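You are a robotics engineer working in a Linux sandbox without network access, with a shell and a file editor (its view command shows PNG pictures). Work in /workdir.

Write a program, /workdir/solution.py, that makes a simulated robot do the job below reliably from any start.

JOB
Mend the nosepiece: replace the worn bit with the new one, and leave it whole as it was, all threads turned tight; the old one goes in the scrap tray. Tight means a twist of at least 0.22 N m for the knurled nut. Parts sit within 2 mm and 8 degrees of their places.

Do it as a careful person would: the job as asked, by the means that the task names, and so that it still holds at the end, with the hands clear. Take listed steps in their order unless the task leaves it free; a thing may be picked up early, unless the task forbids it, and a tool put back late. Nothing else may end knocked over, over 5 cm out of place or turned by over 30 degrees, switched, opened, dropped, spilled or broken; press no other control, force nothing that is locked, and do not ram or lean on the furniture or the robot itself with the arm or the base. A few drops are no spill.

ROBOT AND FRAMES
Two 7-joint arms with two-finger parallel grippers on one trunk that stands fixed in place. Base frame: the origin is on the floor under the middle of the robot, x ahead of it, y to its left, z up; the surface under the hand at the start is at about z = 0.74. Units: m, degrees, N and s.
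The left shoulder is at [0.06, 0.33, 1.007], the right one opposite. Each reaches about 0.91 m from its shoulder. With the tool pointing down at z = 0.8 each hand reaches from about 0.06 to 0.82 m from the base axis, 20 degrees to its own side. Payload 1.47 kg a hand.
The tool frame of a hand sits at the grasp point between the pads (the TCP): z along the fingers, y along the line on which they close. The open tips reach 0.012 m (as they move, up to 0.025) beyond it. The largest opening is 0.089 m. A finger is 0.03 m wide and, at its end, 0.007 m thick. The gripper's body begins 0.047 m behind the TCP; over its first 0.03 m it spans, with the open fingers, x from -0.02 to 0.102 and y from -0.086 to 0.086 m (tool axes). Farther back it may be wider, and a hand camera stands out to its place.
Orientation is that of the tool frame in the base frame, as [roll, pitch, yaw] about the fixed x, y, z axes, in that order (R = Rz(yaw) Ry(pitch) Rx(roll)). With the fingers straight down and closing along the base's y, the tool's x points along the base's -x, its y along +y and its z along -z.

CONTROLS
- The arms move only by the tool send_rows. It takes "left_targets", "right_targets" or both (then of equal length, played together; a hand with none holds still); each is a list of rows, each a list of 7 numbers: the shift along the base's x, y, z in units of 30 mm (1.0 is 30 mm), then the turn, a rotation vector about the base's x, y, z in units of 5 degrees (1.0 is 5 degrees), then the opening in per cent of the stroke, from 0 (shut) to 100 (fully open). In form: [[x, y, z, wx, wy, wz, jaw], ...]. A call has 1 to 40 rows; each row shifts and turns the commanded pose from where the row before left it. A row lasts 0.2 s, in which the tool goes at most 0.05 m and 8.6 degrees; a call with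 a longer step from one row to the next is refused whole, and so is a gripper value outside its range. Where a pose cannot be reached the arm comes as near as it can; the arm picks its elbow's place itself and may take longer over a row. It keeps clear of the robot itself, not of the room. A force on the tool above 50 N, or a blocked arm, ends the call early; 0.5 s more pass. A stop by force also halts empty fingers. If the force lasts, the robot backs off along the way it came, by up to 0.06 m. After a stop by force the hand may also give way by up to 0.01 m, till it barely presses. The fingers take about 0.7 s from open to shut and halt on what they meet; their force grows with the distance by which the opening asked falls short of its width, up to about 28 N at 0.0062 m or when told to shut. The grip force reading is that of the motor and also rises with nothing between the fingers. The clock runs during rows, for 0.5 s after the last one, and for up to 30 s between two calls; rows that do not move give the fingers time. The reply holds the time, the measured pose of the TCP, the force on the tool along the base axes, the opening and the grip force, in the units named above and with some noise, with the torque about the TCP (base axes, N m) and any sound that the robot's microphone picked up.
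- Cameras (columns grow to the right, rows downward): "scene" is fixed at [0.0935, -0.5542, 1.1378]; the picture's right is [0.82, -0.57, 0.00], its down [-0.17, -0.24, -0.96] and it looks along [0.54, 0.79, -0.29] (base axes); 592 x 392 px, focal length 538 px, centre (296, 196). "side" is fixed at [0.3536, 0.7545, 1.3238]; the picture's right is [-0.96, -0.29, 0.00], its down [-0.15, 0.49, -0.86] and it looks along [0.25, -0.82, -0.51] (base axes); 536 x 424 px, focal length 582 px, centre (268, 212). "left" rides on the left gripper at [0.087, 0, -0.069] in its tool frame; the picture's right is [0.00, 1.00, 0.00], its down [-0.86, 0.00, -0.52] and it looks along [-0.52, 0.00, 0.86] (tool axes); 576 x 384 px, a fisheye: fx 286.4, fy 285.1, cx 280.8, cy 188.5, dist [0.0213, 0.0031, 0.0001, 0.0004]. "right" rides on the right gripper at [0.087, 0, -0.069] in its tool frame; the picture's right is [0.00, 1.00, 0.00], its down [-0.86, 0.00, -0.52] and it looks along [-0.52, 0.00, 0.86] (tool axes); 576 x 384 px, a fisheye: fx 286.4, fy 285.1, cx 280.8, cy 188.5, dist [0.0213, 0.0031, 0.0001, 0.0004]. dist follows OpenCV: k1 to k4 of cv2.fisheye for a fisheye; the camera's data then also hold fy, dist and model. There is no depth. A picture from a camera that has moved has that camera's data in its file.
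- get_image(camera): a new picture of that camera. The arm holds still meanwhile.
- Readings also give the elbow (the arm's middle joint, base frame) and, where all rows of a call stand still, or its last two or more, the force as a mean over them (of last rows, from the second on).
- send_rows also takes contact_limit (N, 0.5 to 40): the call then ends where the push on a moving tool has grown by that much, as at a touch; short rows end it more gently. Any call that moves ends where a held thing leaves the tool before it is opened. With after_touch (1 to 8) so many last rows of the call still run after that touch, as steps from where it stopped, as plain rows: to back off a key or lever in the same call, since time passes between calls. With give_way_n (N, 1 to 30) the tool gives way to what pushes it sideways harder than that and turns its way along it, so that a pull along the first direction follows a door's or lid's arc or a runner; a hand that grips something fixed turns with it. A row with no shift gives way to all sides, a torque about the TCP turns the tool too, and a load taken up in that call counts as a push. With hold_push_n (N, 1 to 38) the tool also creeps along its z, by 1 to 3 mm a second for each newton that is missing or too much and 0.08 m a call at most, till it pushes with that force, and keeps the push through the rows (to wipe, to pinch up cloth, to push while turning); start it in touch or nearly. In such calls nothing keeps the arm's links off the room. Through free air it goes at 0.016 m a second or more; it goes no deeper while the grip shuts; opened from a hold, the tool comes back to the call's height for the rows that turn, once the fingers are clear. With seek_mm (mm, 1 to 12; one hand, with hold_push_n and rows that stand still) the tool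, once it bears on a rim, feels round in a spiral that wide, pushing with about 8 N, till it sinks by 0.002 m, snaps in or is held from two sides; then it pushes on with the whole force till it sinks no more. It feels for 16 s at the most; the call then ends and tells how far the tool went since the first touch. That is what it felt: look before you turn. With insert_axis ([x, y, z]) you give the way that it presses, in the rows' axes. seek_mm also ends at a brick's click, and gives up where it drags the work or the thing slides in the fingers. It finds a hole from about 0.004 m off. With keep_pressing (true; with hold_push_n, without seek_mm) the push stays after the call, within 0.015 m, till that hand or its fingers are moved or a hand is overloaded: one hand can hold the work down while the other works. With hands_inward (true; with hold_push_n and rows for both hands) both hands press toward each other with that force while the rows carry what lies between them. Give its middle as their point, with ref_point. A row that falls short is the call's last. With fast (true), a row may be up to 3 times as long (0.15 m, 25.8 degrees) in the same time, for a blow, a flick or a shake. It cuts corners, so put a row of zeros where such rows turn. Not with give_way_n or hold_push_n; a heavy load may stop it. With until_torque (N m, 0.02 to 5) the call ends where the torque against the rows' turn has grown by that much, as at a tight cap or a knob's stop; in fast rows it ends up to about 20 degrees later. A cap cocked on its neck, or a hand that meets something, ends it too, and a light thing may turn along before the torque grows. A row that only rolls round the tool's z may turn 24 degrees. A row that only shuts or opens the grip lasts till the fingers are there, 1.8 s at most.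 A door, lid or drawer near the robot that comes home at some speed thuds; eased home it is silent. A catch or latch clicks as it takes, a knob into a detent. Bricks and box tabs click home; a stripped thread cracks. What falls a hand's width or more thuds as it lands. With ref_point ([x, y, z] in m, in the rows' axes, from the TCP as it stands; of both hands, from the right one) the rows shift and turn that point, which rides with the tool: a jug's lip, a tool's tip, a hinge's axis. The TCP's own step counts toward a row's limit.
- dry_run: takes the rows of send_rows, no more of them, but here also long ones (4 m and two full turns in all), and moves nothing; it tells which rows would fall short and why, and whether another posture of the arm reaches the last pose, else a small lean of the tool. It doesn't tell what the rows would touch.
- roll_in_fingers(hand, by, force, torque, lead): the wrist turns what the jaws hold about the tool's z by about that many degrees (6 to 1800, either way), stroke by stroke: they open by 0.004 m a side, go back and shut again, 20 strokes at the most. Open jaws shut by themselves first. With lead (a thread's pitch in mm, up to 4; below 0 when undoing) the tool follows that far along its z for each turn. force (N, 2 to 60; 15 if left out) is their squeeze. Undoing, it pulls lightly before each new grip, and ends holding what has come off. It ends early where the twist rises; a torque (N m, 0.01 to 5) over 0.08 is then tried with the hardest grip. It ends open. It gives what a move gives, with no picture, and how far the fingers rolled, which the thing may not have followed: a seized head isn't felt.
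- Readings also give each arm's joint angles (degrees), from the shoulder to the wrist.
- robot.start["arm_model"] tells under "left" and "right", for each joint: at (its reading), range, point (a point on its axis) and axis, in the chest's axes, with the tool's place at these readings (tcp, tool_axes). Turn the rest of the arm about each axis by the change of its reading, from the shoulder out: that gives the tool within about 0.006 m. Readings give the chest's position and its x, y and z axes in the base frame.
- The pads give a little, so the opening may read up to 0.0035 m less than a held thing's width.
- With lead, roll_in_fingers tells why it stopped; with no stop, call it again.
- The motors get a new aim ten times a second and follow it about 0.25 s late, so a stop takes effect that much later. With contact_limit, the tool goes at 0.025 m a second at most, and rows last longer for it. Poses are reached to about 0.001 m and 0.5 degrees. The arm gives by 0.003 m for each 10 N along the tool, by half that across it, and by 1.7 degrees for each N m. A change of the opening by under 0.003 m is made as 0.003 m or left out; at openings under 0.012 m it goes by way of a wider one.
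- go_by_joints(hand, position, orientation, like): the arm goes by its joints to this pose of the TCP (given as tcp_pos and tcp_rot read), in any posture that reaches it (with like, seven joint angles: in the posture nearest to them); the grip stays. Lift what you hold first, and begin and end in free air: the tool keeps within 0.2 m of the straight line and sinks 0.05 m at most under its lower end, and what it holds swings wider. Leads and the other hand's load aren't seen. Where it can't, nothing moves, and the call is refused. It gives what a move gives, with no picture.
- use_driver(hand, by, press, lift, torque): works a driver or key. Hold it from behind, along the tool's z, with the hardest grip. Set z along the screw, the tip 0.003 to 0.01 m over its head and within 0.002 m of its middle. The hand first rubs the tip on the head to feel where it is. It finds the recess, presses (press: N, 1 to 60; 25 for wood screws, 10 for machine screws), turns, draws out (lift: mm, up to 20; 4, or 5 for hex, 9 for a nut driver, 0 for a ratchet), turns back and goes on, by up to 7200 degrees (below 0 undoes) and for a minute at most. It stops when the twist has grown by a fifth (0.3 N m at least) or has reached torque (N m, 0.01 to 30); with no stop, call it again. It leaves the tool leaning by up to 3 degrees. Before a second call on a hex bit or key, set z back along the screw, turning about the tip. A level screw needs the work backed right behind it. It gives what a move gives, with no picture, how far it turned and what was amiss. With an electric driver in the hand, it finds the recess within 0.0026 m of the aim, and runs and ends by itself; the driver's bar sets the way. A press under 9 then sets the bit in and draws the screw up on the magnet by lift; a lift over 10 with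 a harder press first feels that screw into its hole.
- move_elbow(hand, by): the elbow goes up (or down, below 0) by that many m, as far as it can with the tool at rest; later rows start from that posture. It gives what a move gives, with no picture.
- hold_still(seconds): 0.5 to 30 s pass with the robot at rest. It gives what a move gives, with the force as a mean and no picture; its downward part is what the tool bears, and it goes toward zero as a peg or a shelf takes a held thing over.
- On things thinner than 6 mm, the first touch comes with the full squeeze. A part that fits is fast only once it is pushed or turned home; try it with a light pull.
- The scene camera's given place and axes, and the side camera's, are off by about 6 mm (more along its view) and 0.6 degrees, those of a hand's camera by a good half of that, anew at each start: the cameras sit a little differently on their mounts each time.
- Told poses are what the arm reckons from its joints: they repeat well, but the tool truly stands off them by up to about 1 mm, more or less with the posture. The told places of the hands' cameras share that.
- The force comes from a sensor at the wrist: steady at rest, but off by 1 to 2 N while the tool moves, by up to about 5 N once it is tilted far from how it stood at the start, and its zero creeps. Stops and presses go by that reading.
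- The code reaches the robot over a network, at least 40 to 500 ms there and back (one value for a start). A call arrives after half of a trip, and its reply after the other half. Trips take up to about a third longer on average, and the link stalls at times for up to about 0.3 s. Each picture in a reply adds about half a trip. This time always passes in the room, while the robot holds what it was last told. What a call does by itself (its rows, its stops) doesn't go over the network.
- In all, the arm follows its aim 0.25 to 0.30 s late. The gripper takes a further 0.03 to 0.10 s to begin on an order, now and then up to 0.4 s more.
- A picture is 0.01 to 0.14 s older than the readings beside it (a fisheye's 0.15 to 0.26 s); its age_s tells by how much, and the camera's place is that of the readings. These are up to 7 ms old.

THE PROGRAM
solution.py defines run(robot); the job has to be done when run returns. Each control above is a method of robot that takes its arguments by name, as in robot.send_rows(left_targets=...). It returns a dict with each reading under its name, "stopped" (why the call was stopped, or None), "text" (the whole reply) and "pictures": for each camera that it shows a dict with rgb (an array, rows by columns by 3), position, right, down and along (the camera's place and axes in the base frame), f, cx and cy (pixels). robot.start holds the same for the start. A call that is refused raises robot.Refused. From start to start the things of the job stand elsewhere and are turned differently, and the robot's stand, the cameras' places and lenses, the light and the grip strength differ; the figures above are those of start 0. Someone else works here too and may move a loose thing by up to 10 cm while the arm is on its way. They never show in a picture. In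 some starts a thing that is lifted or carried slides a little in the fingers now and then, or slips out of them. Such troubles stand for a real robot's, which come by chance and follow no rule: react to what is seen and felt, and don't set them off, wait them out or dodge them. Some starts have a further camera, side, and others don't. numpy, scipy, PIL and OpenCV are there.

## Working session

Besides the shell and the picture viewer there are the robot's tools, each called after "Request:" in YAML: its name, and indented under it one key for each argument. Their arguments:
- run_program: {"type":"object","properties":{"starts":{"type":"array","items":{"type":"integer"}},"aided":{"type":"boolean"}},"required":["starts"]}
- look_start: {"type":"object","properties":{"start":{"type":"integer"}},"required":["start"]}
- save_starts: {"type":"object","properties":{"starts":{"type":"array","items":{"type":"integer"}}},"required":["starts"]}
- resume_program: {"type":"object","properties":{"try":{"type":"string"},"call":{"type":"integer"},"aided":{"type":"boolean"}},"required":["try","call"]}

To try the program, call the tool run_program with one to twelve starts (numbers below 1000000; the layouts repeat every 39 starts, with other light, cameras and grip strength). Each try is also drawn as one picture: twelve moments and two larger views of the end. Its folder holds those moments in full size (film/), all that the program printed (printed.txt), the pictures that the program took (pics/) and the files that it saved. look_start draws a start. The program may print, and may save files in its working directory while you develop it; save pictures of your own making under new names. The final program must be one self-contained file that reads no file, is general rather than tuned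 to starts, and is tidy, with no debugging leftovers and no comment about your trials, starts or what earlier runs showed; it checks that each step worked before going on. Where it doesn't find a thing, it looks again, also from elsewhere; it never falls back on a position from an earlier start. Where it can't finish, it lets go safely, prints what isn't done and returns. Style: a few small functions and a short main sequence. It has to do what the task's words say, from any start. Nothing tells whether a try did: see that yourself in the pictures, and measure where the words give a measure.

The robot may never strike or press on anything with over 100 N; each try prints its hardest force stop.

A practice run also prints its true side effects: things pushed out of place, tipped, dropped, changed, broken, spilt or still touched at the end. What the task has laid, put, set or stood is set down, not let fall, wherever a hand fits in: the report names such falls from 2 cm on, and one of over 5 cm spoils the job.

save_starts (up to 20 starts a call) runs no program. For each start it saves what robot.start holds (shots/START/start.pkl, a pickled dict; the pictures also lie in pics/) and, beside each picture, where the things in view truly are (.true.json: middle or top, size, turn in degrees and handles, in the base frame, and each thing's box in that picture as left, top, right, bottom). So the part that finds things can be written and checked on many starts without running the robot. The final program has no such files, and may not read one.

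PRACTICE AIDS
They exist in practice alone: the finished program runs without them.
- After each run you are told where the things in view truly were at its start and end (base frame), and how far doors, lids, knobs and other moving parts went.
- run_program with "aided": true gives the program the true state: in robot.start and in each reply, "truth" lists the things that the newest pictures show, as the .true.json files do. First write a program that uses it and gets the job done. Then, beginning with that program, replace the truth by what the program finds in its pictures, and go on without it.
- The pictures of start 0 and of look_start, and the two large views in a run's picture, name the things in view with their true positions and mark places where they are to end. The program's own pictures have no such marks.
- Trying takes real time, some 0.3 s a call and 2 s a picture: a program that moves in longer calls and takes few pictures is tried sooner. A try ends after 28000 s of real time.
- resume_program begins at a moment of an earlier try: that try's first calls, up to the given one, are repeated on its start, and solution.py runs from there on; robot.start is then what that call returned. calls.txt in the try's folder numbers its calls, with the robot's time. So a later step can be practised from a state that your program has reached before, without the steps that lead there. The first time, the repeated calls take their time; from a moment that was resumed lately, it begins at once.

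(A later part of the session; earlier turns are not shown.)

Request:
run_program:
  starts: [30,31,32,33,34,35,36,37,38,1000,1001,1002]

```text
start 30: the program ran to its end; ended at 876 s after 421 calls; force stops 0; side effects: none; picture: runs/046_start30/film.png
truly, at the start (base frame, m): new bit middle [0.692, -0.078, 0.789], turned -88.0 degrees; guide tube middle [0.633, 0.055, 0.835], turned -90.0 degrees; knurled nut middle [0.633, 0.055, 0.814], turned -90.0 degrees; jaw head middle [0.641, 0.055, 0.872], turned -90.0 degrees; scrap tray top [0.577, -0.077, 0.744], turned 86.0 degrees; scrap tray middle [0.577, -0.077, 0.754], turned 86.0 degrees; kitting board middle [0.694, -0.103, 0.749], turned -88.0 degrees
truly, at the end (base frame, m): new bit middle [0.633, 0.055, 0.837], turned -80.0 degrees; guide tube middle [0.634, 0.055, 0.835], turned -89.0 degrees; knurled nut middle [0.633, 0.055, 0.814], turned -100.0 degrees; jaw head middle [0.642, 0.055, 0.871], turned -93.0 degrees; worn bit middle [0.576, -0.076, 0.748], turned 30.0 degrees; scrap tray top [0.577, -0.077, 0.744], turned 86.0 degrees; kitting board middle [0.633, 0.245, 0.748], turned -90.0 degrees; scrap tray middle [0.577, -0.077, 0.754], turned 86.0 degrees
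The nut is tightened with 0.38 N m.
The nosepiece is mended and the worn bit lies in the scrap tray.

start 31: the program ran to its end; ended at 795 s after 422 calls; force stops 0; side effects: none; picture: runs/046_start31/film.png
truly, at the start (base frame, m): new bit middle [0.68, 0.037, 0.789], turned -103.0 degrees; guide tube middle [0.633, 0.205, 0.835], turned -90.0 degrees; knurled nut middle [0.633, 0.205, 0.814], turned -90.0 degrees; jaw head middle [0.641, 0.205, 0.872], turned -90.0 degrees; scrap tray top [0.543, 0.005, 0.744], turned -90.0 degrees; kitting board middle [0.633, 0.395, 0.748], turned -90.0 degrees; scrap tray middle [0.543, 0.005, 0.754], turned -90.0 degrees; kitting board middle [0.674, 0.013, 0.749], turned -103.0 degrees
truly, at the end (base frame, m): new bit middle [0.633, 0.205, 0.837], turned -90.0 degrees; guide tube middle [0.633, 0.205, 0.835], turned -90.0 degrees; knurled nut middle [0.633, 0.205, 0.814], turned 91.0 degrees; jaw head middle [0.641, 0.205, 0.871], turned -90.0 degrees; worn bit middle [0.539, 0.008, 0.748], turned 30.0 degrees; scrap tray top [0.543, 0.005, 0.744], turned -90.0 degrees; kitting board middle [0.633, 0.395, 0.748], turned -90.0 degrees; scrap tray middle [0.543, 0.005, 0.754], turned -90.0 degrees; kitting board middle [0.674, 0.013, 0.749], turned -103.0 degrees
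The nut is tightened with 0.36 N m.
The nosepiece is mended and the worn bit lies in the scrap tray.

start 32: the program ran to its end; ended at 939 s after 471 calls; force stops 0; side effects: none; picture: runs/046_start32/film.png
truly, at the start (base frame, m): new bit middle [0.748, -0.06, 0.789], turned -73.0 degrees; guide tube middle [0.683, 0.055, 0.835], turned -90.0 degrees; knurled nut middle [0.683, 0.055, 0.814], turned -90.0 degrees; jaw head middle [0.691, 0.055, 0.872], turned -90.0 degrees; scrap tray top [0.593, -0.145, 0.744], turned -90.0 degrees; kitting board middle [0.683, 0.245, 0.748], turned -90.0 degrees; scrap tray middle [0.593, -0.145, 0.754], turned -90.0 degrees
truly, at the end (base frame, m): new bit middle [0.683, 0.055, 0.837], turned -68.0 degrees; guide tube middle [0.683, 0.055, 0.835], turned -90.0 degrees; knurled nut middle [0.683, 0.055, 0.814], turned 92.0 degrees; jaw head middle [0.691, 0.055, 0.872], turned -89.0 degrees; worn bit middle [0.591, -0.142, 0.748], turned 30.0 degrees; scrap tray top [0.593, -0.145, 0.744], turned -90.0 degrees; kitting board middle [0.683, 0.245, 0.748], turned -90.0 degrees
The nut is tightened with 0.37 N m.
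The nosepiece is mended and the worn bit lies in the scrap tray.

start 33: the program ran to its end; ended at 924 s after 431 calls; force stops 0; side effects: none; picture: runs/046_start33/film.png
truly, at the start (base frame, m): new bit middle [0.718, -0.052, 0.789], turned -89.0 degrees; guide tube middle [0.683, 0.105, 0.835], turned -90.0 degrees; knurled nut middle [0.683, 0.105, 0.814], turned -90.0 degrees; jaw head middle [0.691, 0.105, 0.872], turned -90.0 degrees; scrap tray top [0.593, -0.095, 0.744], turned -90.0 degrees; kitting board middle [0.683, 0.295, 0.748], turned -90.0 degrees
truly, at the end (base frame, m): new bit middle [0.683, 0.105, 0.837], turned -79.0 degrees; guide tube middle [0.683, 0.105, 0.835], turned -88.0 degrees; knurled nut middle [0.683, 0.105, 0.814], turned -101.0 degrees; jaw head middle [0.691, 0.105, 0.871], turned -92.0 degrees; worn bit middle [0.593, -0.094, 0.748], turned 30.0 degrees; scrap tray top [0.593, -0.095, 0.744], turned -90.0 degrees; kitting board middle [0.683, 0.295, 0.748], turned -90.0 degrees; scrap tray middle [0.593, -0.095, 0.754], turned -90.0 degrees; leaflet middle [0.878, 0.215, 0.873], turned -87.0 degrees
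The nut is tightened with 0.36 N m.
The nosepiece is mended and the worn bit lies in the scrap tray.

start 34: the program ran to its end; ended at 902 s after 431 calls; force stops 0; side effects: none; picture: runs/046_start34/film.png
truly, at the start (base frame, m): new bit middle [0.664, -0.085, 0.789], turned -91.0 degrees; guide tube middle [0.633, 0.055, 0.835], turned -90.0 degrees; knurled nut middle [0.633, 0.055, 0.814], turned -90.0 degrees; jaw head middle [0.641, 0.055, 0.872], turned -90.0 degrees; scrap tray top [0.543, -0.145, 0.744], turned -90.0 degrees; kitting board middle [0.633, 0.245, 0.748], turned -90.0 degrees; scrap tray middle [0.543, -0.145, 0.754], turned -90.0 degrees
truly, at the end (base frame, m): new bit middle [0.633, 0.055, 0.837], turned -81.0 degrees; guide tube middle [0.633, 0.055, 0.835], turned -90.0 degrees; knurled nut middle [0.633, 0.055, 0.814], turned -101.0 degrees; jaw head middle [0.641, 0.054, 0.871], turned -93.0 degrees; worn bit middle [0.543, -0.146, 0.748], turned 30.0 degrees; scrap tray top [0.543, -0.145, 0.744], turned -90.0 degrees; kitting board middle [0.633, 0.245, 0.748], turned -90.0 degrees
The nut is tightened with 0.36 N m.
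The nosepiece is mended and the worn bit lies in the scrap tray.

start 35: the program ran to its end; ended at 851 s after 432 calls; force stops 0; side effects: none; picture: runs/046_start35/film.png
truly, at the start (base frame, m): new bit middle [0.683, -0.062, 0.789], turned -81.0 degrees; guide tube middle [0.633, 0.055, 0.835], turned -90.0 degrees; knurled nut middle [0.633, 0.055, 0.814], turned -90.0 degrees; jaw head middle [0.641, 0.055, 0.872], turned -90.0 degrees; scrap tray top [0.543, -0.145, 0.744], turned -90.0 degrees; scrap tray middle [0.543, -0.145, 0.754], turned -90.0 degrees; kitting board middle [0.633, 0.245, 0.748], turned -90.0 degrees
truly, at the end (base frame, m): new bit middle [0.633, 0.055, 0.837], turned -74.0 degrees; guide tube middle [0.633, 0.055, 0.835], turned -89.0 degrees; knurled nut middle [0.633, 0.055, 0.814], turned -103.0 degrees; jaw head middle [0.641, 0.054, 0.872], turned -92.0 degrees; worn bit middle [0.54, -0.142, 0.748], turned 30.0 degrees; scrap tray top [0.543, -0.145, 0.744], turned -90.0 degrees; kitting board middle [0.633, 0.245, 0.748], turned -90.0 degrees; leaflet middle [0.849, 0.086, 0.873], turned -88.0 degrees
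The nut is tightened with 0.39 N m.
The nosepiece is mended and the worn bit lies in the scrap tray.

start 36: the program ran to its end; ended at 1140 s after 636 calls; force stops 0; side effects: none; picture: runs/046_start36/film.png
truly, at the start (base frame, m): new bit middle [0.654, -0.059, 0.789], turned -73.0 degrees; guide tube middle [0.633, 0.055, 0.835], turned -90.0 degrees; knurled nut middle [0.633, 0.055, 0.814], turned -90.0 degrees; jaw head middle [0.641, 0.055, 0.872], turned -90.0 degrees; scrap tray top [0.543, -0.145, 0.744], turned -90.0 degrees; kitting board middle [0.633, 0.245, 0.748], turned -90.0 degrees; scrap tray middle [0.543, -0.145, 0.754], turned -90.0 degrees
truly, at the end (base frame, m): new bit middle [0.633, 0.055, 0.837], turned -70.0 degrees; guide tube middle [0.633, 0.055, 0.835], turned -90.0 degrees; knurled nut middle [0.633, 0.055, 0.814], turned -94.0 degrees; jaw head middle [0.641, 0.054, 0.871], turned -91.0 degrees; worn bit middle [0.542, -0.142, 0.748], turned 30.0 degrees; scrap tray top [0.543, -0.145, 0.744], turned -90.0 degrees; kitting board middle [0.634, 0.245, 0.748], turned -90.0 degrees; leaflet middle [0.854, 0.156, 0.873], turned -81.0 degrees; kitting board middle [0.661, -0.082, 0.749], turned -74.0 degrees
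The nut is tightened with 0.42 N m.
Trying again: the jaw head slipped.
Trying again: the jaw head slipped.
Trying again: the jaw head slipped.
Trying again: the jaw head slipped.
Trying again: the jaw head slipped.
The nosepiece is mended and the worn bit lies in the scrap tray.

start 37: the program ran to its end; ended at 956 s after 516 calls; force stops 0; side effects: none; picture: runs/046_start37/film.png
truly, at the start (base frame, m): new bit middle [0.67, -0.049, 0.789], turned -104.0 degrees; guide tube middle [0.633, 0.105, 0.835], turned -90.0 degrees; knurled nut middle [0.633, 0.105, 0.814], turned -90.0 degrees; jaw head middle [0.641, 0.105, 0.872], turned -90.0 degrees; scrap tray top [0.543, -0.095, 0.744], turned -90.0 degrees; scrap tray middle [0.543, -0.095, 0.754], turned -90.0 degrees; kitting board middle [0.664, -0.073, 0.749], turned -104.0 degrees
truly, at the end (base frame, m): new bit middle [0.633, 0.105, 0.837], turned -93.0 degrees; guide tube middle [0.633, 0.104, 0.835], turned -97.0 degrees; knurled nut middle [0.633, 0.105, 0.814], turned 90.0 degrees; jaw head middle [0.641, 0.105, 0.871], turned -89.0 degrees; worn bit middle [0.544, -0.099, 0.748], turned 38.0 degrees; scrap tray top [0.543, -0.095, 0.744], turned -90.0 degrees; kitting board middle [0.633, 0.295, 0.748], turned -90.0 degrees; scrap tray middle [0.543, -0.095, 0.754], turned -90.0 degrees; kitting board middle [0.664, -0.074, 0.749], turned -103.0 degrees
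Trying again: the guide tube slipped.
Trying again: the worn bit slipped.
The nut is tightened with 0.40 N m.
The nosepiece is mended and the worn bit lies in the scrap tray.

start 38: the program ran to its end; ended at 917 s after 440 calls; force stops 0; side effects: none; picture: runs/046_start38/film.png
truly, at the start (base frame, m): new bit middle [0.743, 0.039, 0.789], turned -126.0 degrees; guide tube middle [0.633, 0.155, 0.835], turned -90.0 degrees; knurled nut middle [0.633, 0.155, 0.814], turned -90.0 degrees; jaw head middle [0.641, 0.155, 0.872], turned -90.0 degrees; scrap tray top [0.543, -0.045, 0.744], turned -90.0 degrees; scrap tray middle [0.543, -0.045, 0.754], turned -90.0 degrees; kitting board middle [0.728, 0.019, 0.749], turned -126.0 degrees
truly, at the end (base frame, m): new bit middle [0.633, 0.155, 0.837], turned -43.0 degrees; guide tube middle [0.633, 0.155, 0.835], turned -88.0 degrees; knurled nut middle [0.633, 0.155, 0.814], turned -106.0 degrees; jaw head middle [0.641, 0.155, 0.872], turned -91.0 degrees; worn bit middle [0.542, -0.045, 0.748], turned 30.0 degrees; scrap tray top [0.543, -0.045, 0.744], turned -90.0 degrees; kitting board middle [0.633, 0.345, 0.748], turned -90.0 degrees; scrap tray middle [0.543, -0.045, 0.754], turned -90.0 degrees; kitting board middle [0.728, 0.019, 0.749], turned -126.0 degrees
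The nut is tightened with 0.39 N m.
The nosepiece is mended and the worn bit lies in the scrap tray.

start 1000: the program ran to its end; ended at 1229 s after 549 calls; force stops 0; side effects: none; picture: runs/046_start1000/film.png
truly, at the start (base frame, m): new bit middle [0.667, 0.04, 0.789], turned -102.0 degrees; guide tube middle [0.633, 0.155, 0.835], turned -90.0 degrees; knurled nut middle [0.633, 0.155, 0.814], turned -90.0 degrees; jaw head middle [0.641, 0.155, 0.872], turned -90.0 degrees; scrap tray top [0.543, -0.045, 0.744], turned -90.0 degrees; scrap tray middle [0.543, -0.045, 0.754], turned -90.0 degrees; kitting board middle [0.662, 0.016, 0.749], turned -102.0 degrees
truly, at the end (base frame, m): new bit middle [0.633, 0.155, 0.837], turned -85.0 degrees; guide tube middle [0.633, 0.155, 0.835], turned -90.0 degrees; knurled nut middle [0.633, 0.155, 0.814], turned 88.0 degrees; jaw head middle [0.641, 0.155, 0.872], turned -92.0 degrees; worn bit middle [0.542, -0.042, 0.748], turned 30.0 degrees; scrap tray top [0.543, -0.045, 0.744], turned -90.0 degrees; kitting board middle [0.633, 0.345, 0.748], turned -90.0 degrees; scrap tray middle [0.543, -0.045, 0.754], turned -90.0 degrees; kitting board middle [0.662, 0.017, 0.749], turned -102.0 degrees
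Trying again: the knurled nut slipped.
The nut is tightened with 0.47 N m.
The nosepiece is mended and the worn bit lies in the scrap tray.

start 1001: the program ran to its end; ended at 1609 s after 734 calls; force stops 0; side effects: none; picture: runs/046_start1001/film.png
truly, at the start (base frame, m): new bit middle [0.67, -0.117, 0.789], turned -89.0 degrees; guide tube middle [0.633, 0.055, 0.835], turned -90.0 degrees; knurled nut middle [0.633, 0.055, 0.814], turned -90.0 degrees; jaw head middle [0.641, 0.055, 0.872], turned -90.0 degrees; scrap tray top [0.543, -0.145, 0.744], turned -90.0 degrees; scrap tray middle [0.543, -0.145, 0.754], turned -90.0 degrees; kitting board middle [0.633, 0.245, 0.748], turned -90.0 degrees
truly, at the end (base frame, m): new bit middle [0.633, 0.055, 0.837], turned 34.0 degrees; guide tube middle [0.633, 0.054, 0.835], turned -88.0 degrees; knurled nut middle [0.633, 0.055, 0.814], turned 79.0 degrees; jaw head middle [0.641, 0.054, 0.872], turned -90.0 degrees; worn bit middle [0.541, -0.143, 0.748], turned 30.0 degrees; scrap tray top [0.543, -0.145, 0.744], turned -90.0 degrees; kitting board middle [0.633, 0.245, 0.748], turned -90.0 degrees
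Trying again: the jaw head slipped.
The nut is tightened with 0.43 N m.
Trying again: the jaw head slipped.
Trying again: the jaw head slipped.
Trying again: the jaw head slipped.
The nosepiece is mended and the worn bit lies in the scrap tray.

start 1002: the program ran to its end; ended at 1027 s after 471 calls; force stops 0; side effects: none; picture: runs/046_start1002/film.png
truly, at the start (base frame, m): new bit middle [0.673, -0.077, 0.789], turned -96.0 degrees; guide tube middle [0.633, 0.055, 0.835], turned -90.0 degrees; knurled nut middle [0.633, 0.055, 0.814], turned -90.0 degrees; jaw head middle [0.641, 0.055, 0.872], turned -90.0 degrees; scrap tray top [0.543, -0.145, 0.744], turned -90.0 degrees; scrap tray middle [0.543, -0.145, 0.754], turned -90.0 degrees
truly, at the end (base frame, m): new bit middle [0.633, 0.055, 0.837], turned -90.0 degrees; guide tube middle [0.633, 0.055, 0.835], turned -103.0 degrees; knurled nut middle [0.633, 0.055, 0.814], turned 88.0 degrees; jaw head middle [0.641, 0.055, 0.871], turned -89.0 degrees; worn bit middle [0.54, -0.143, 0.748], turned 29.0 degrees; scrap tray top [0.543, -0.145, 0.744], turned -90.0 degrees; kitting board middle [0.633, 0.245, 0.748], turned -90.0 degrees; leaflet middle [0.854, 0.091, 0.873], turned -92.0 degrees
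Trying again: the knurled nut slipped.
The nut is tightened with 0.51 N m.
The nosepiece is mended and the worn bit lies in the scrap tray.
```

View /workdir/runs/046_start36/film.png

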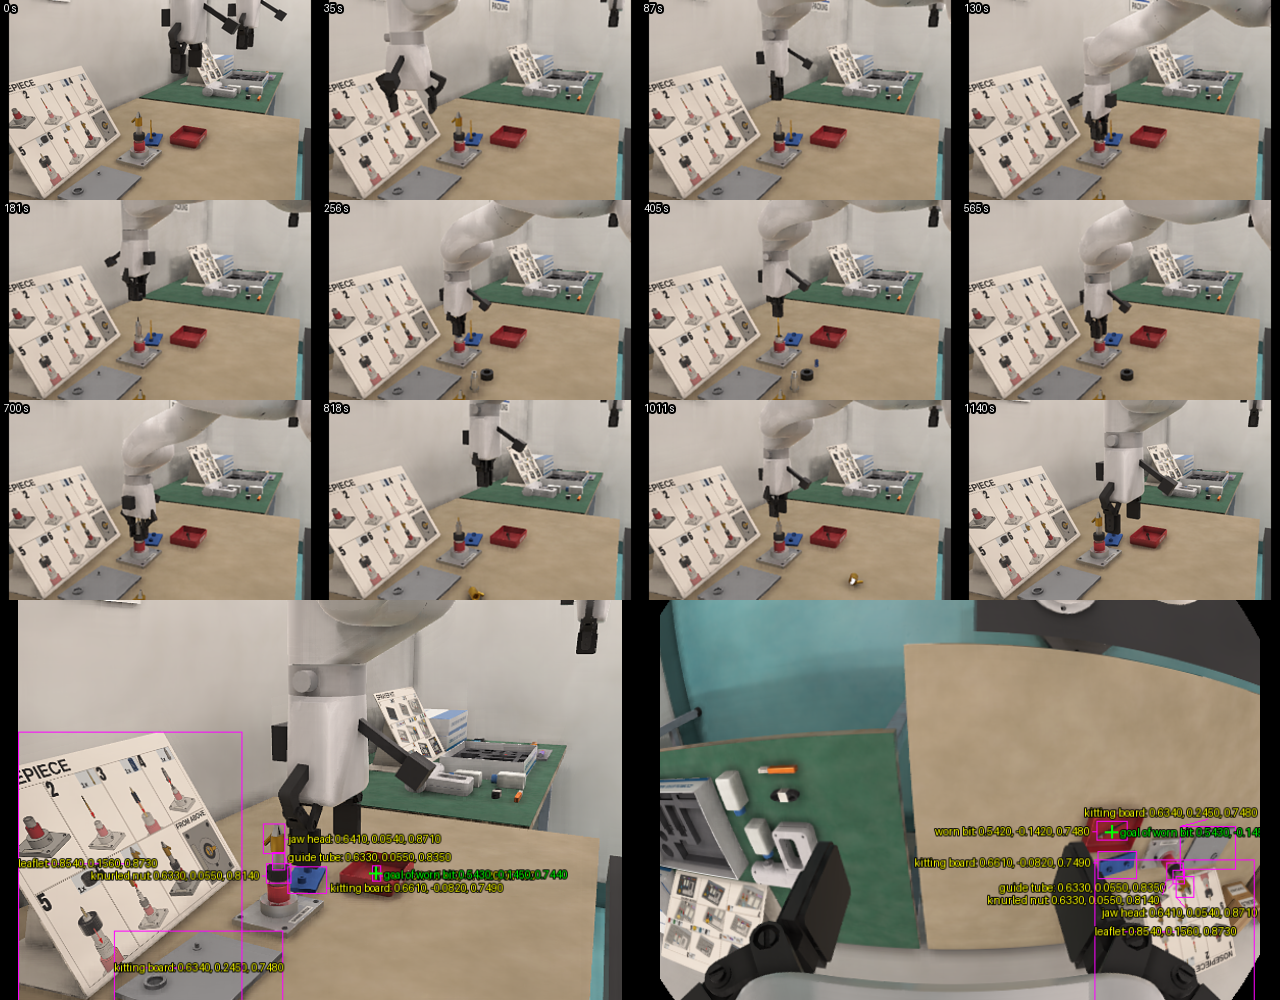

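View /workdir/runs/046_start1001/film.png

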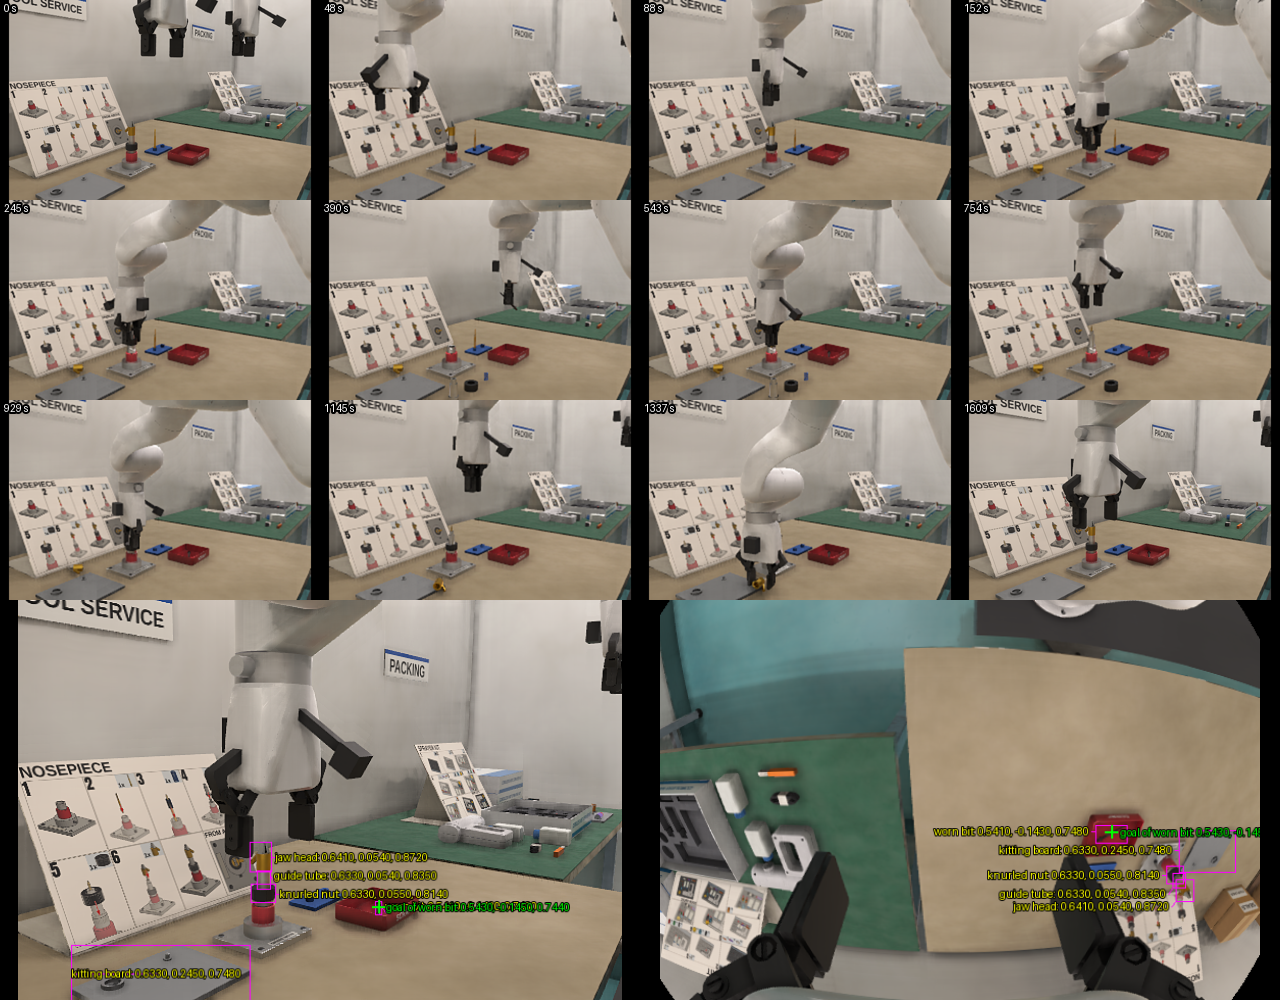

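```bash
cd /workdir; sed -n 420,830p solution.py
```

```text
# ---------------------------------------------------------------- moving

def attitude(yaw=0.0, lean=0.0, direction=0.0):
    """Fingers down, turned by yaw (0: camera toward the robot), then pointing by lean toward direction."""
    return np.array([yaw, *toward(direction) * lean])


def rotation(att):
    return (Rotation.from_rotvec([att[2], -att[1], 0], degrees=True)
            * Rotation.from_euler('yz', [180, att[0]], degrees=True))


def lean_needed(xy):
    """The lean away from the left shoulder that brings a place within reach, and its direction."""
    return np.clip((distance(xy, SHOULDER) - 0.685) * 270, 0, 50), bearing(np.subtract(xy[:2], SHOULDER))


def reaching(xy, att):
    """The attitude, leaning outward where the arm could not otherwise get over the place."""
    lean, outward = lean_needed(xy)
    return attitude(att[0], lean, outward) if lean > max(att[1:] @ toward(outward), 0) else att


def middle_yaw(xy):
    """The yaw in the middle of the wrist's range, which spans 350 degrees, when the hand is over a place."""
    return bearing(np.subtract(xy[:2], SHOULDER)) + 176


def finger_reach(opening):
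    return np.interp(opening, [0.025, 0.036, 0.05, 0.065, STROKE], [0.0254, 0.0246, 0.023, 0.02, 0.0123])


class Hand:
    """One arm, moved in straight lines. It keeps track of the commanded pose and of what it holds."""

    def __init__(self, robot, side):
        self.robot, self.side, self.reading = robot, side, robot.start
        self.jaw, self.load, self.span = STROKE, None, 0.0
        self.aim, self.att = self.pos, attitude()
        self.take_pose(0)

    @property
    def pos(self):
        return np.array(self.reading[self.side + '_tcp_pos'])

    @property
    def rot(self):
        return Rotation.from_euler('xyz', self.reading[self.side + '_tcp_rot'], degrees=True)

    @property
    def opening(self):
        return self.reading[self.side + '_opening']

    @property
    def twist(self):
        """The torque against a clockwise turn about the vertical, in N m."""
        return self.reading[self.side + '_torque'][2]

    def take_pose(self, near_yaw, share=1.0):
        """Takes the measured pose for the commanded one, or a share of their difference."""
        fingers = self.rot.apply(UP)
        att = attitude(0, np.degrees(np.arccos(np.clip(-fingers[2], -1, 1))), bearing(fingers))
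        att[0] = wrapped(-(rotation(att).inv() * self.rot).as_rotvec(degrees=True)[2], near_yaw)
        self.aim, self.att = self.aim + share * (self.pos - self.aim), self.att + share * (att - self.att)

    def send(self, rows, **limits):
        jaw = float(np.clip(self.jaw / STROKE * 100, 0, 100))
        rows = [[*map(float, row), jaw] for row in rows]
        self.reading = self.robot.send_rows(**{self.side + '_targets': rows}, **limits)
        return self.reading['stopped']

    def check_load(self, stop):
        if self.load and ('left the tool' in (stop or '') or abs(self.opening - self.span) > 0.003):
            raise Slipped(f'the {self.load.name} slipped')

    def move(self, to=None, att=None, step=0.03, turn=8.0, **limits):
        """Goes to a pose, by step and turn a row. Returns whether one of the limits ended the move."""
        to = self.aim if to is None else np.array(to, float)
        att = self.att if att is None else att
        misses = 0
        while misses < 3:
            shift, swing = to - self.aim, att - self.att
            length, roll, tilt = np.linalg.norm(shift), abs(swing[0]), np.linalg.norm(swing[1:])
            as_roll = max(roll / turn, length / 0.0005, tilt / 0.15)    # rows that only roll may turn farther
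            count = int(min(as_roll, max(length / step, (roll + tilt) / min(turn, 8)))) + 1
            sent = min(count, 40)
            way = [rotation(self.att + swing * i / count) for i in range(sent + 1)]
            stop = self.send([[*shift / count / 0.03, *(b * a.inv()).as_rotvec(degrees=True) / 5]
                              for a, b in zip(way, way[1:])], **limits)
            self.aim, self.att = self.aim + shift * sent / count, self.att + swing * sent / count
            force = np.linalg.norm(self.reading[self.side + '_ft_force'])
            astray = (np.linalg.norm(self.pos - self.aim) > 0.0025 + 0.0004 * force
                      or (self.rot * way[-1].inv()).magnitude() > np.radians(3))
            self.take_pose(self.att[0] - swing[0] * sent / count / 2, 1 if stop or astray else 0.3 * (force < 2))
            self.check_load(stop)
            if stop and 'left the tool' not in stop:
                if not limits:
                    raise Hindered(stop)
                return True
            misses += bool(stop or astray)
            if sent == count and not (stop or astray):
                return False
        raise Hindered('the arm does not reach its pose')

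    def to_height(self, z, **options):
        return self.move([*self.aim[:2], z], **options)

    def grip(self, opening=0.0):
        self.jaw = opening
        self.send([[0] * 6])
        self.span = self.opening

    def let_go(self):
        self.load = None
        self.grip(self.opening + ROOM)

    def seek(self, push, width_mm):
        """Presses down and feels round for a hole. Returns whether the load is then held from the sides."""
        stop = self.send([[0] * 6] * 5, hold_push_n=push, seek_mm=width_mm, insert_axis=[0, 0, -1])
        self.take_pose(self.att[0])
        self.check_load(stop)
        return stop is not None


# ---------------------------------------------------------------- the workplace

class Job:
    """The working hand and what it has learnt of the workplace."""

    def __init__(self, robot):
        self.robot, self.hand = robot, Hand(robot, 'left')
        self.bench, self.bench_colour, self.mount = 0.74, None, np.zeros(6)
        self.nose = self.turn = self.feed_heading = self.tray = None
        self.stations = {}  # views of the crowded part of the bench before any part was loose, by their place
        self.places = {}    # where each loose part was last seen or let go
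        self.misses = []    # places where the fingers have, since the last good grip, not got hold of the part
        self.tried = []     # the grasps that were tried there
        self.tops = {}      # height of each part's top in the whole nosepiece

    def look(self, before=None):
        self.hand.send([[0] * 6])
        return View(self.robot.get_image(camera='left')['pictures']['left'], self, before)

    def rise(self):
        hand = self.hand
        if hand.aim[2] < self.bench + TRAVEL - 0.005:
            hand.to_height(self.bench + TRAVEL, att=reaching(hand.aim, hand.att), step=0.01 if hand.load else 0.02)

    def travel(self, xy, att=None, opening=None):
        """Rises, then goes over a place. Without an attitude the hand turns no more than its wrist needs."""
        self.rise()
        if opening is not None:
            self.hand.jaw = opening
        if att is None:
            att = np.r_[np.clip(self.hand.att[0], middle_yaw(xy) - 160, middle_yaw(xy) + 160), self.hand.att[1:]]
        pose = dict(to=[*xy[:2], self.bench + TRAVEL], att=reaching(xy, att))
        try:
            self.hand.move(**pose, step=0.02 if self.hand.load else 0.03, turn=23)
        except Hindered:
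            self.restore_posture()
            self.hand.move(**pose, step=0.02)

    def restore_posture(self):
        """Goes over the front of the bench with the elbow upright; it drifts, most of all in a far lean."""
        hand, home = self.hand, [0.52, 0.1, self.bench + 0.28]
        with suppress(Hindered):
            self.rise()
        for _ in range(3):
            try:
                hand.reading = self.robot.go_by_joints(hand='left', position=home, orientation=[180, 0, 180],
                                                       like=POSTURE)
                return hand.take_pose(0)
            except self.robot.Refused:
                with suppress(Hindered):
                    hand.move(home, attitude(middle_yaw(home)), step=0.02)
                hand.reading = self.robot.move_elbow(hand='left', by=0.2)

    def look_round(self, xy):
        """Three views of a place, from all sides."""
        views, before = [None] * 3, self.stations.get(tuple(xy), [None] * 3)
        if abs(self.hand.reading['left_joint angles'][2] - POSTURE[2]) > 70:
            self.restore_posture()
        for i in (0, 1, 2) if self.hand.att[0] < middle_yaw(xy) else (2, 1, 0):
            self.travel([max(xy[0], NEAREST), xy[1]], attitude(middle_yaw(xy) + 120 * (i - 1)), STROKE)
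            views[i] = self.look(before[i])
        return views

    def crowded(self, point):
        return point[0] > self.nose[0] - 0.115 and abs(point[1] - self.nose[1]) < 0.3

    def lookouts(self, first):
        """Places from which to search: the given one, then others round the nose, the nearest first."""
        others = [self.nose + offset for offset in product((0.02, -0.16, -0.33), np.linspace(-0.44, 0.44, 5))]
        others = [xy for xy in others if 0.24 < distance(xy, SHOULDER) < 0.8 and not self.crowded(xy)]
        return [first] + sorted(others + [np.array(xy) for xy in self.stations], key=lambda xy: distance(xy, first))

    def floor(self, point):
        """Height of the plate or else of the bench at a place."""
        return self.bench + PLATE * np.all(abs(turned(point[:2] - self.nose, -self.turn)) < BOLTS[0] + 0.01)


def survey(job):
    """Finds the nosepiece, calibrates the camera on its plate and feels how high it stands."""
    hand = job.hand
    Hand(job.robot, 'right').move([0.25, -0.5, 1.15])
    job.restore_posture()
    for xy in np.array([[0.52, 0.1], [0.58, 0.25], [0.56, -0.05], [0.42, 0.1]]):
        hand.move([*xy, job.bench + 0.28], attitude())
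        view = job.look()
        job.bench_colour = np.median(view.rgb[10:150, 100:-100].reshape(-1, 3), 0)
        score, xy, turn = spot_fixture(view, xy + [0.1, 0], 0.3, job.bench + PLATE, range(-45, 46, 3))
        if score < 0.6 or distance(xy, SHOULDER) > 0.71:
            continue
        views = job.look_round(xy)
        if fit := calibrate(views, xy, turn, job.bench + PLATE):
            job.mount, job.nose, job.turn = fit
            break
    else:
        raise Trouble('the nosepiece was not found')
    top = feel_top(job, JAW_HEAD, depth=0.03)
    if top is None:
        raise Trouble('the jaw head was not felt on the nosepiece')
    job.bench = top - JAW_HEAD.seat - JAW_HEAD.length
    job.mount, job.nose, job.turn = calibrate(views, job.nose, job.turn, job.bench + PLATE) or fit
    for offset in STATIONS:
        job.stations[tuple(job.nose + offset)] = job.look_round(job.nose + offset)
    job.feed_heading = feed_heading(job, top, job.stations[tuple(job.nose)])


def feed_heading(job, top, views=None):
    """Which way the feed tube of the jaw head on the nose points."""
    views = views or job.look_round(job.nose)
    middle = [*job.nose, top - JAW_HEAD.length + JAW_HEAD.middle]
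    poses = [refined(views, Pose(JAW_HEAD, np.r_[middle, heading, 0, 0]), [0, 0, 0, 12, 0, 0], 5)
             for heading in range(0, 360, 30)]
    return wrapped(max(poses, key=lambda pose: pose.match).heading, middle_yaw(job.nose))


def sightings(job, part):
    """Searches from where a loose part was last, then farther afield. Yields its likely poses with their views."""
    last, seen = job.places[part], []

    def needs_station(point):
        return part.material != 'brass' and job.crowded(point)

    def best(views, xy, half):
        trusted = views[0].before or half < 0.05 and not needs_station(xy)

        def ruled_out(point):
            return (distance(point, job.nose) < 0.025 or distance(point, SHOULDER) > 0.87
                    or np.any(abs(point[:2] - job.nose) > [0.43, 0.61])     # off the bench
                    or needs_station(point) and not trusted
                    or part.material in ('brass', 'dark') and point[0] > job.nose[0] + 0.17     # on the leaflet
                    or any(distance(point, place) < 0.015 for place in seen))
        return locate(views, part, xy, half, ruled_out)

    for xy in job.lookouts(last)[int(needs_station(last)):]:
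        with suppress(Hindered):
            overview = job.look_round(xy)
            for middle, half in ((last, 0.04), (xy, 0.2), (xy, 0.2))[int(distance(xy, last) > 0.12):]:
                pose, views = best(overview, middle, half), overview
                if pose and pose.match > 0.6 * part.match and distance(pose.middle, xy) > 0.04:
                    spot = pose.middle
                    if not needs_station(spot):
                        views = job.look_round(spot)
                        pose = best(views, spot, 0.04)
                        seen.append(spot)
                if pose:
                    seen.append(pose.middle)
                    yield pose, views


def find(job, part):
    """The pose of a loose part and the views of it. A doubtful sighting is taken only if no better turns up."""
    def belief(pose):
        others = [xy for other, xy in job.places.items() if other is not part and xy is not job.nose]
        doubts = sum(distance(pose.middle, xy) < 0.04 for xy in job.misses + 2 * others)
        return pose.match * 0.9 ** doubts * np.interp(distance(pose.middle, job.places[part]), [0.06, 0.2], [1.2, 1])

    doubtful = []
    for pose, views in sightings(job, part):
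        if belief(pose) > part.match:
            break
        if pose.match > 0.7 * part.match:
            doubtful.append((pose, views))
    else:
        if not doubtful:
            raise Trouble(f'the {part.name} was not found')
        pose, views = max(doubtful, key=lambda sighting: belief(sighting[0]))
    job.places[part] = pose.middle[:2]
    return pose, views


def find_tray(job):
    for xy in job.lookouts(job.nose + [-0.1, -0.17] if job.tray is None else job.tray[0]):
        for _ in range(2):
            job.travel(xy, attitude(30), None if job.hand.load else STROKE)
            tray = spot_tray(job.look(), xy, job.bench)
            if tray is None:
                break
            xy = tray[0]
            if abs(np.sort(tray[1]) - [0.1, 0.13]).max() < 0.012:
                job.tray = tray
                return xy
    raise Trouble('the scrap tray was not found')


def free_spot(job, wish, before=0.045, beside=(0.045, 0.045)):
    """The place nearest to a wish where the bench is bare: so far before and behind, to the right and left."""
    cells = np.round(np.array([before, *beside]) / 0.005).astype(int)
    for xy in job.lookouts(wish):
        job.travel(xy)
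        points = grid(xy, 0.35, 0.005, job.bench)
        bare = np.uint8(hull([job.look()], 'bench', points) > 0.5)
        room = cv2.erode(bare, np.ones((2 * cells[0] + 1, cells[1] + cells[2] + 1)), anchor=(cells[1], cells[0]))
        spots = [p for p in points[room > 0][:, :2] if p[0] < job.nose[0] - 0.1 and not awkward(job, p)]
        if spots:
            return min(spots, key=lambda p: distance(p, wish))
    raise Trouble('there is no room on the bench')


def awkward(job, point):
    """Whether the hand cannot come straight down on a place with any turn."""
    return distance(point, job.nose) < 0.12 or distance(point, SHOULDER) > 0.71 or point[0] < NEAREST


def feel_top(job, part, depth=0.008):
    """The height of the part's top on the nose, felt with the fingertips; None if it is not there."""
    hand = job.hand
    job.travel(job.nose, attitude(), part.feeler)
    hand.grip(part.feeler)
    lowest = job.bench + part.seat + part.length - depth
    hand.move([*job.nose, lowest - 0.004 + FINGER], step=0.003, contact_limit=2.5)
    top, hand.jaw = hand.pos[2] - FINGER, part.width + ROOM     # narrow fingers could draw the bit along
    hand.move([*job.nose, hand.pos[2] + 0.004], step=0.002)
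    return top if top > lowest else None


# ---------------------------------------------------------------- handling loose parts

def come_down(job, point, att, opening, leeway=0.006, feel=False):
    """Lowers the open fingers to a point. Returns whether they got there, or no more than leeway short of it.

    With feel, the fingertips feel for what lies under them, and stop where they will just clear it when shut.
    """
    hand, swing = job.hand, FINGER - finger_reach(opening)
    if distance(point, hand.aim) > 0.003 or np.linalg.norm(att - hand.att) > 3:
        job.travel(point, att, opening)
    hand.grip(opening)
    if distance(point, job.nose) > 0.12:
        hand.move([*point[:2], max(point[2] + 0.06, job.bench + 0.12)], att)
    hand.move(point - UP * (swing + 0.005) * feel, att, step=0.004, contact_limit=3)
    if feel:
        hand.to_height(hand.pos[2] + swing + 0.001)
    return hand.pos[2] < point[2] + leeway


def close_on(job, part, least, most):
    """Grips. Returns whether something is held whose width lies about between the two."""
    hand = job.hand
    hand.grip()
    if max(least - 0.003, THINNEST) < hand.opening < most + 0.003:
        hand.load, job.misses, job.tried = part, [], []
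        return True
    hand.let_go()
    return False


def grip_at(job, part, point, att):
    """Grips a part that stands in the nose or the holder, even if it is somewhat askew."""
    return come_down(job, point, att, part.width + ROOM) and close_on(job, part, part.width, part.width + 0.003)


def lift(job):
    job.hand.to_height(job.hand.aim[2] + 0.025, step=0.004)
    job.rise()


def set_down(job, xy):
    """Lowers the load over a place till it rests, and lets go."""
    hand = job.hand
    job.travel(xy)
    hand.to_height(job.bench + hand.load.length + FINGER + 0.02, step=0.02)
    if not hand.to_height(job.bench + 0.01, step=0.003, contact_limit=2.5):
        raise Trouble('the bench was not felt')
    job.places[hand.load] = hand.pos[:2]
    hand.let_go()
    job.rise()


def park(job):
    row = {JAW_HEAD: 0.21, TUBE: 0.14, NUT: 0.07, SPRING: 0.0}
    wish = job.nose + ([-0.13, row[job.hand.load]] if job.hand.load in row else [-0.22, 0.05])
    set_down(job, free_spot(job, wish))


def support(job, height):
    """The height of what a part rests on, from that of its underside as seen."""
    return job.bench if height < job.bench + 0.005 else height


@dataclass
class Grasp:
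    xy: np.ndarray
    att: np.ndarray
    width: float
    heights: np.ndarray     # of the piece of the part between the fingers

    @property
```

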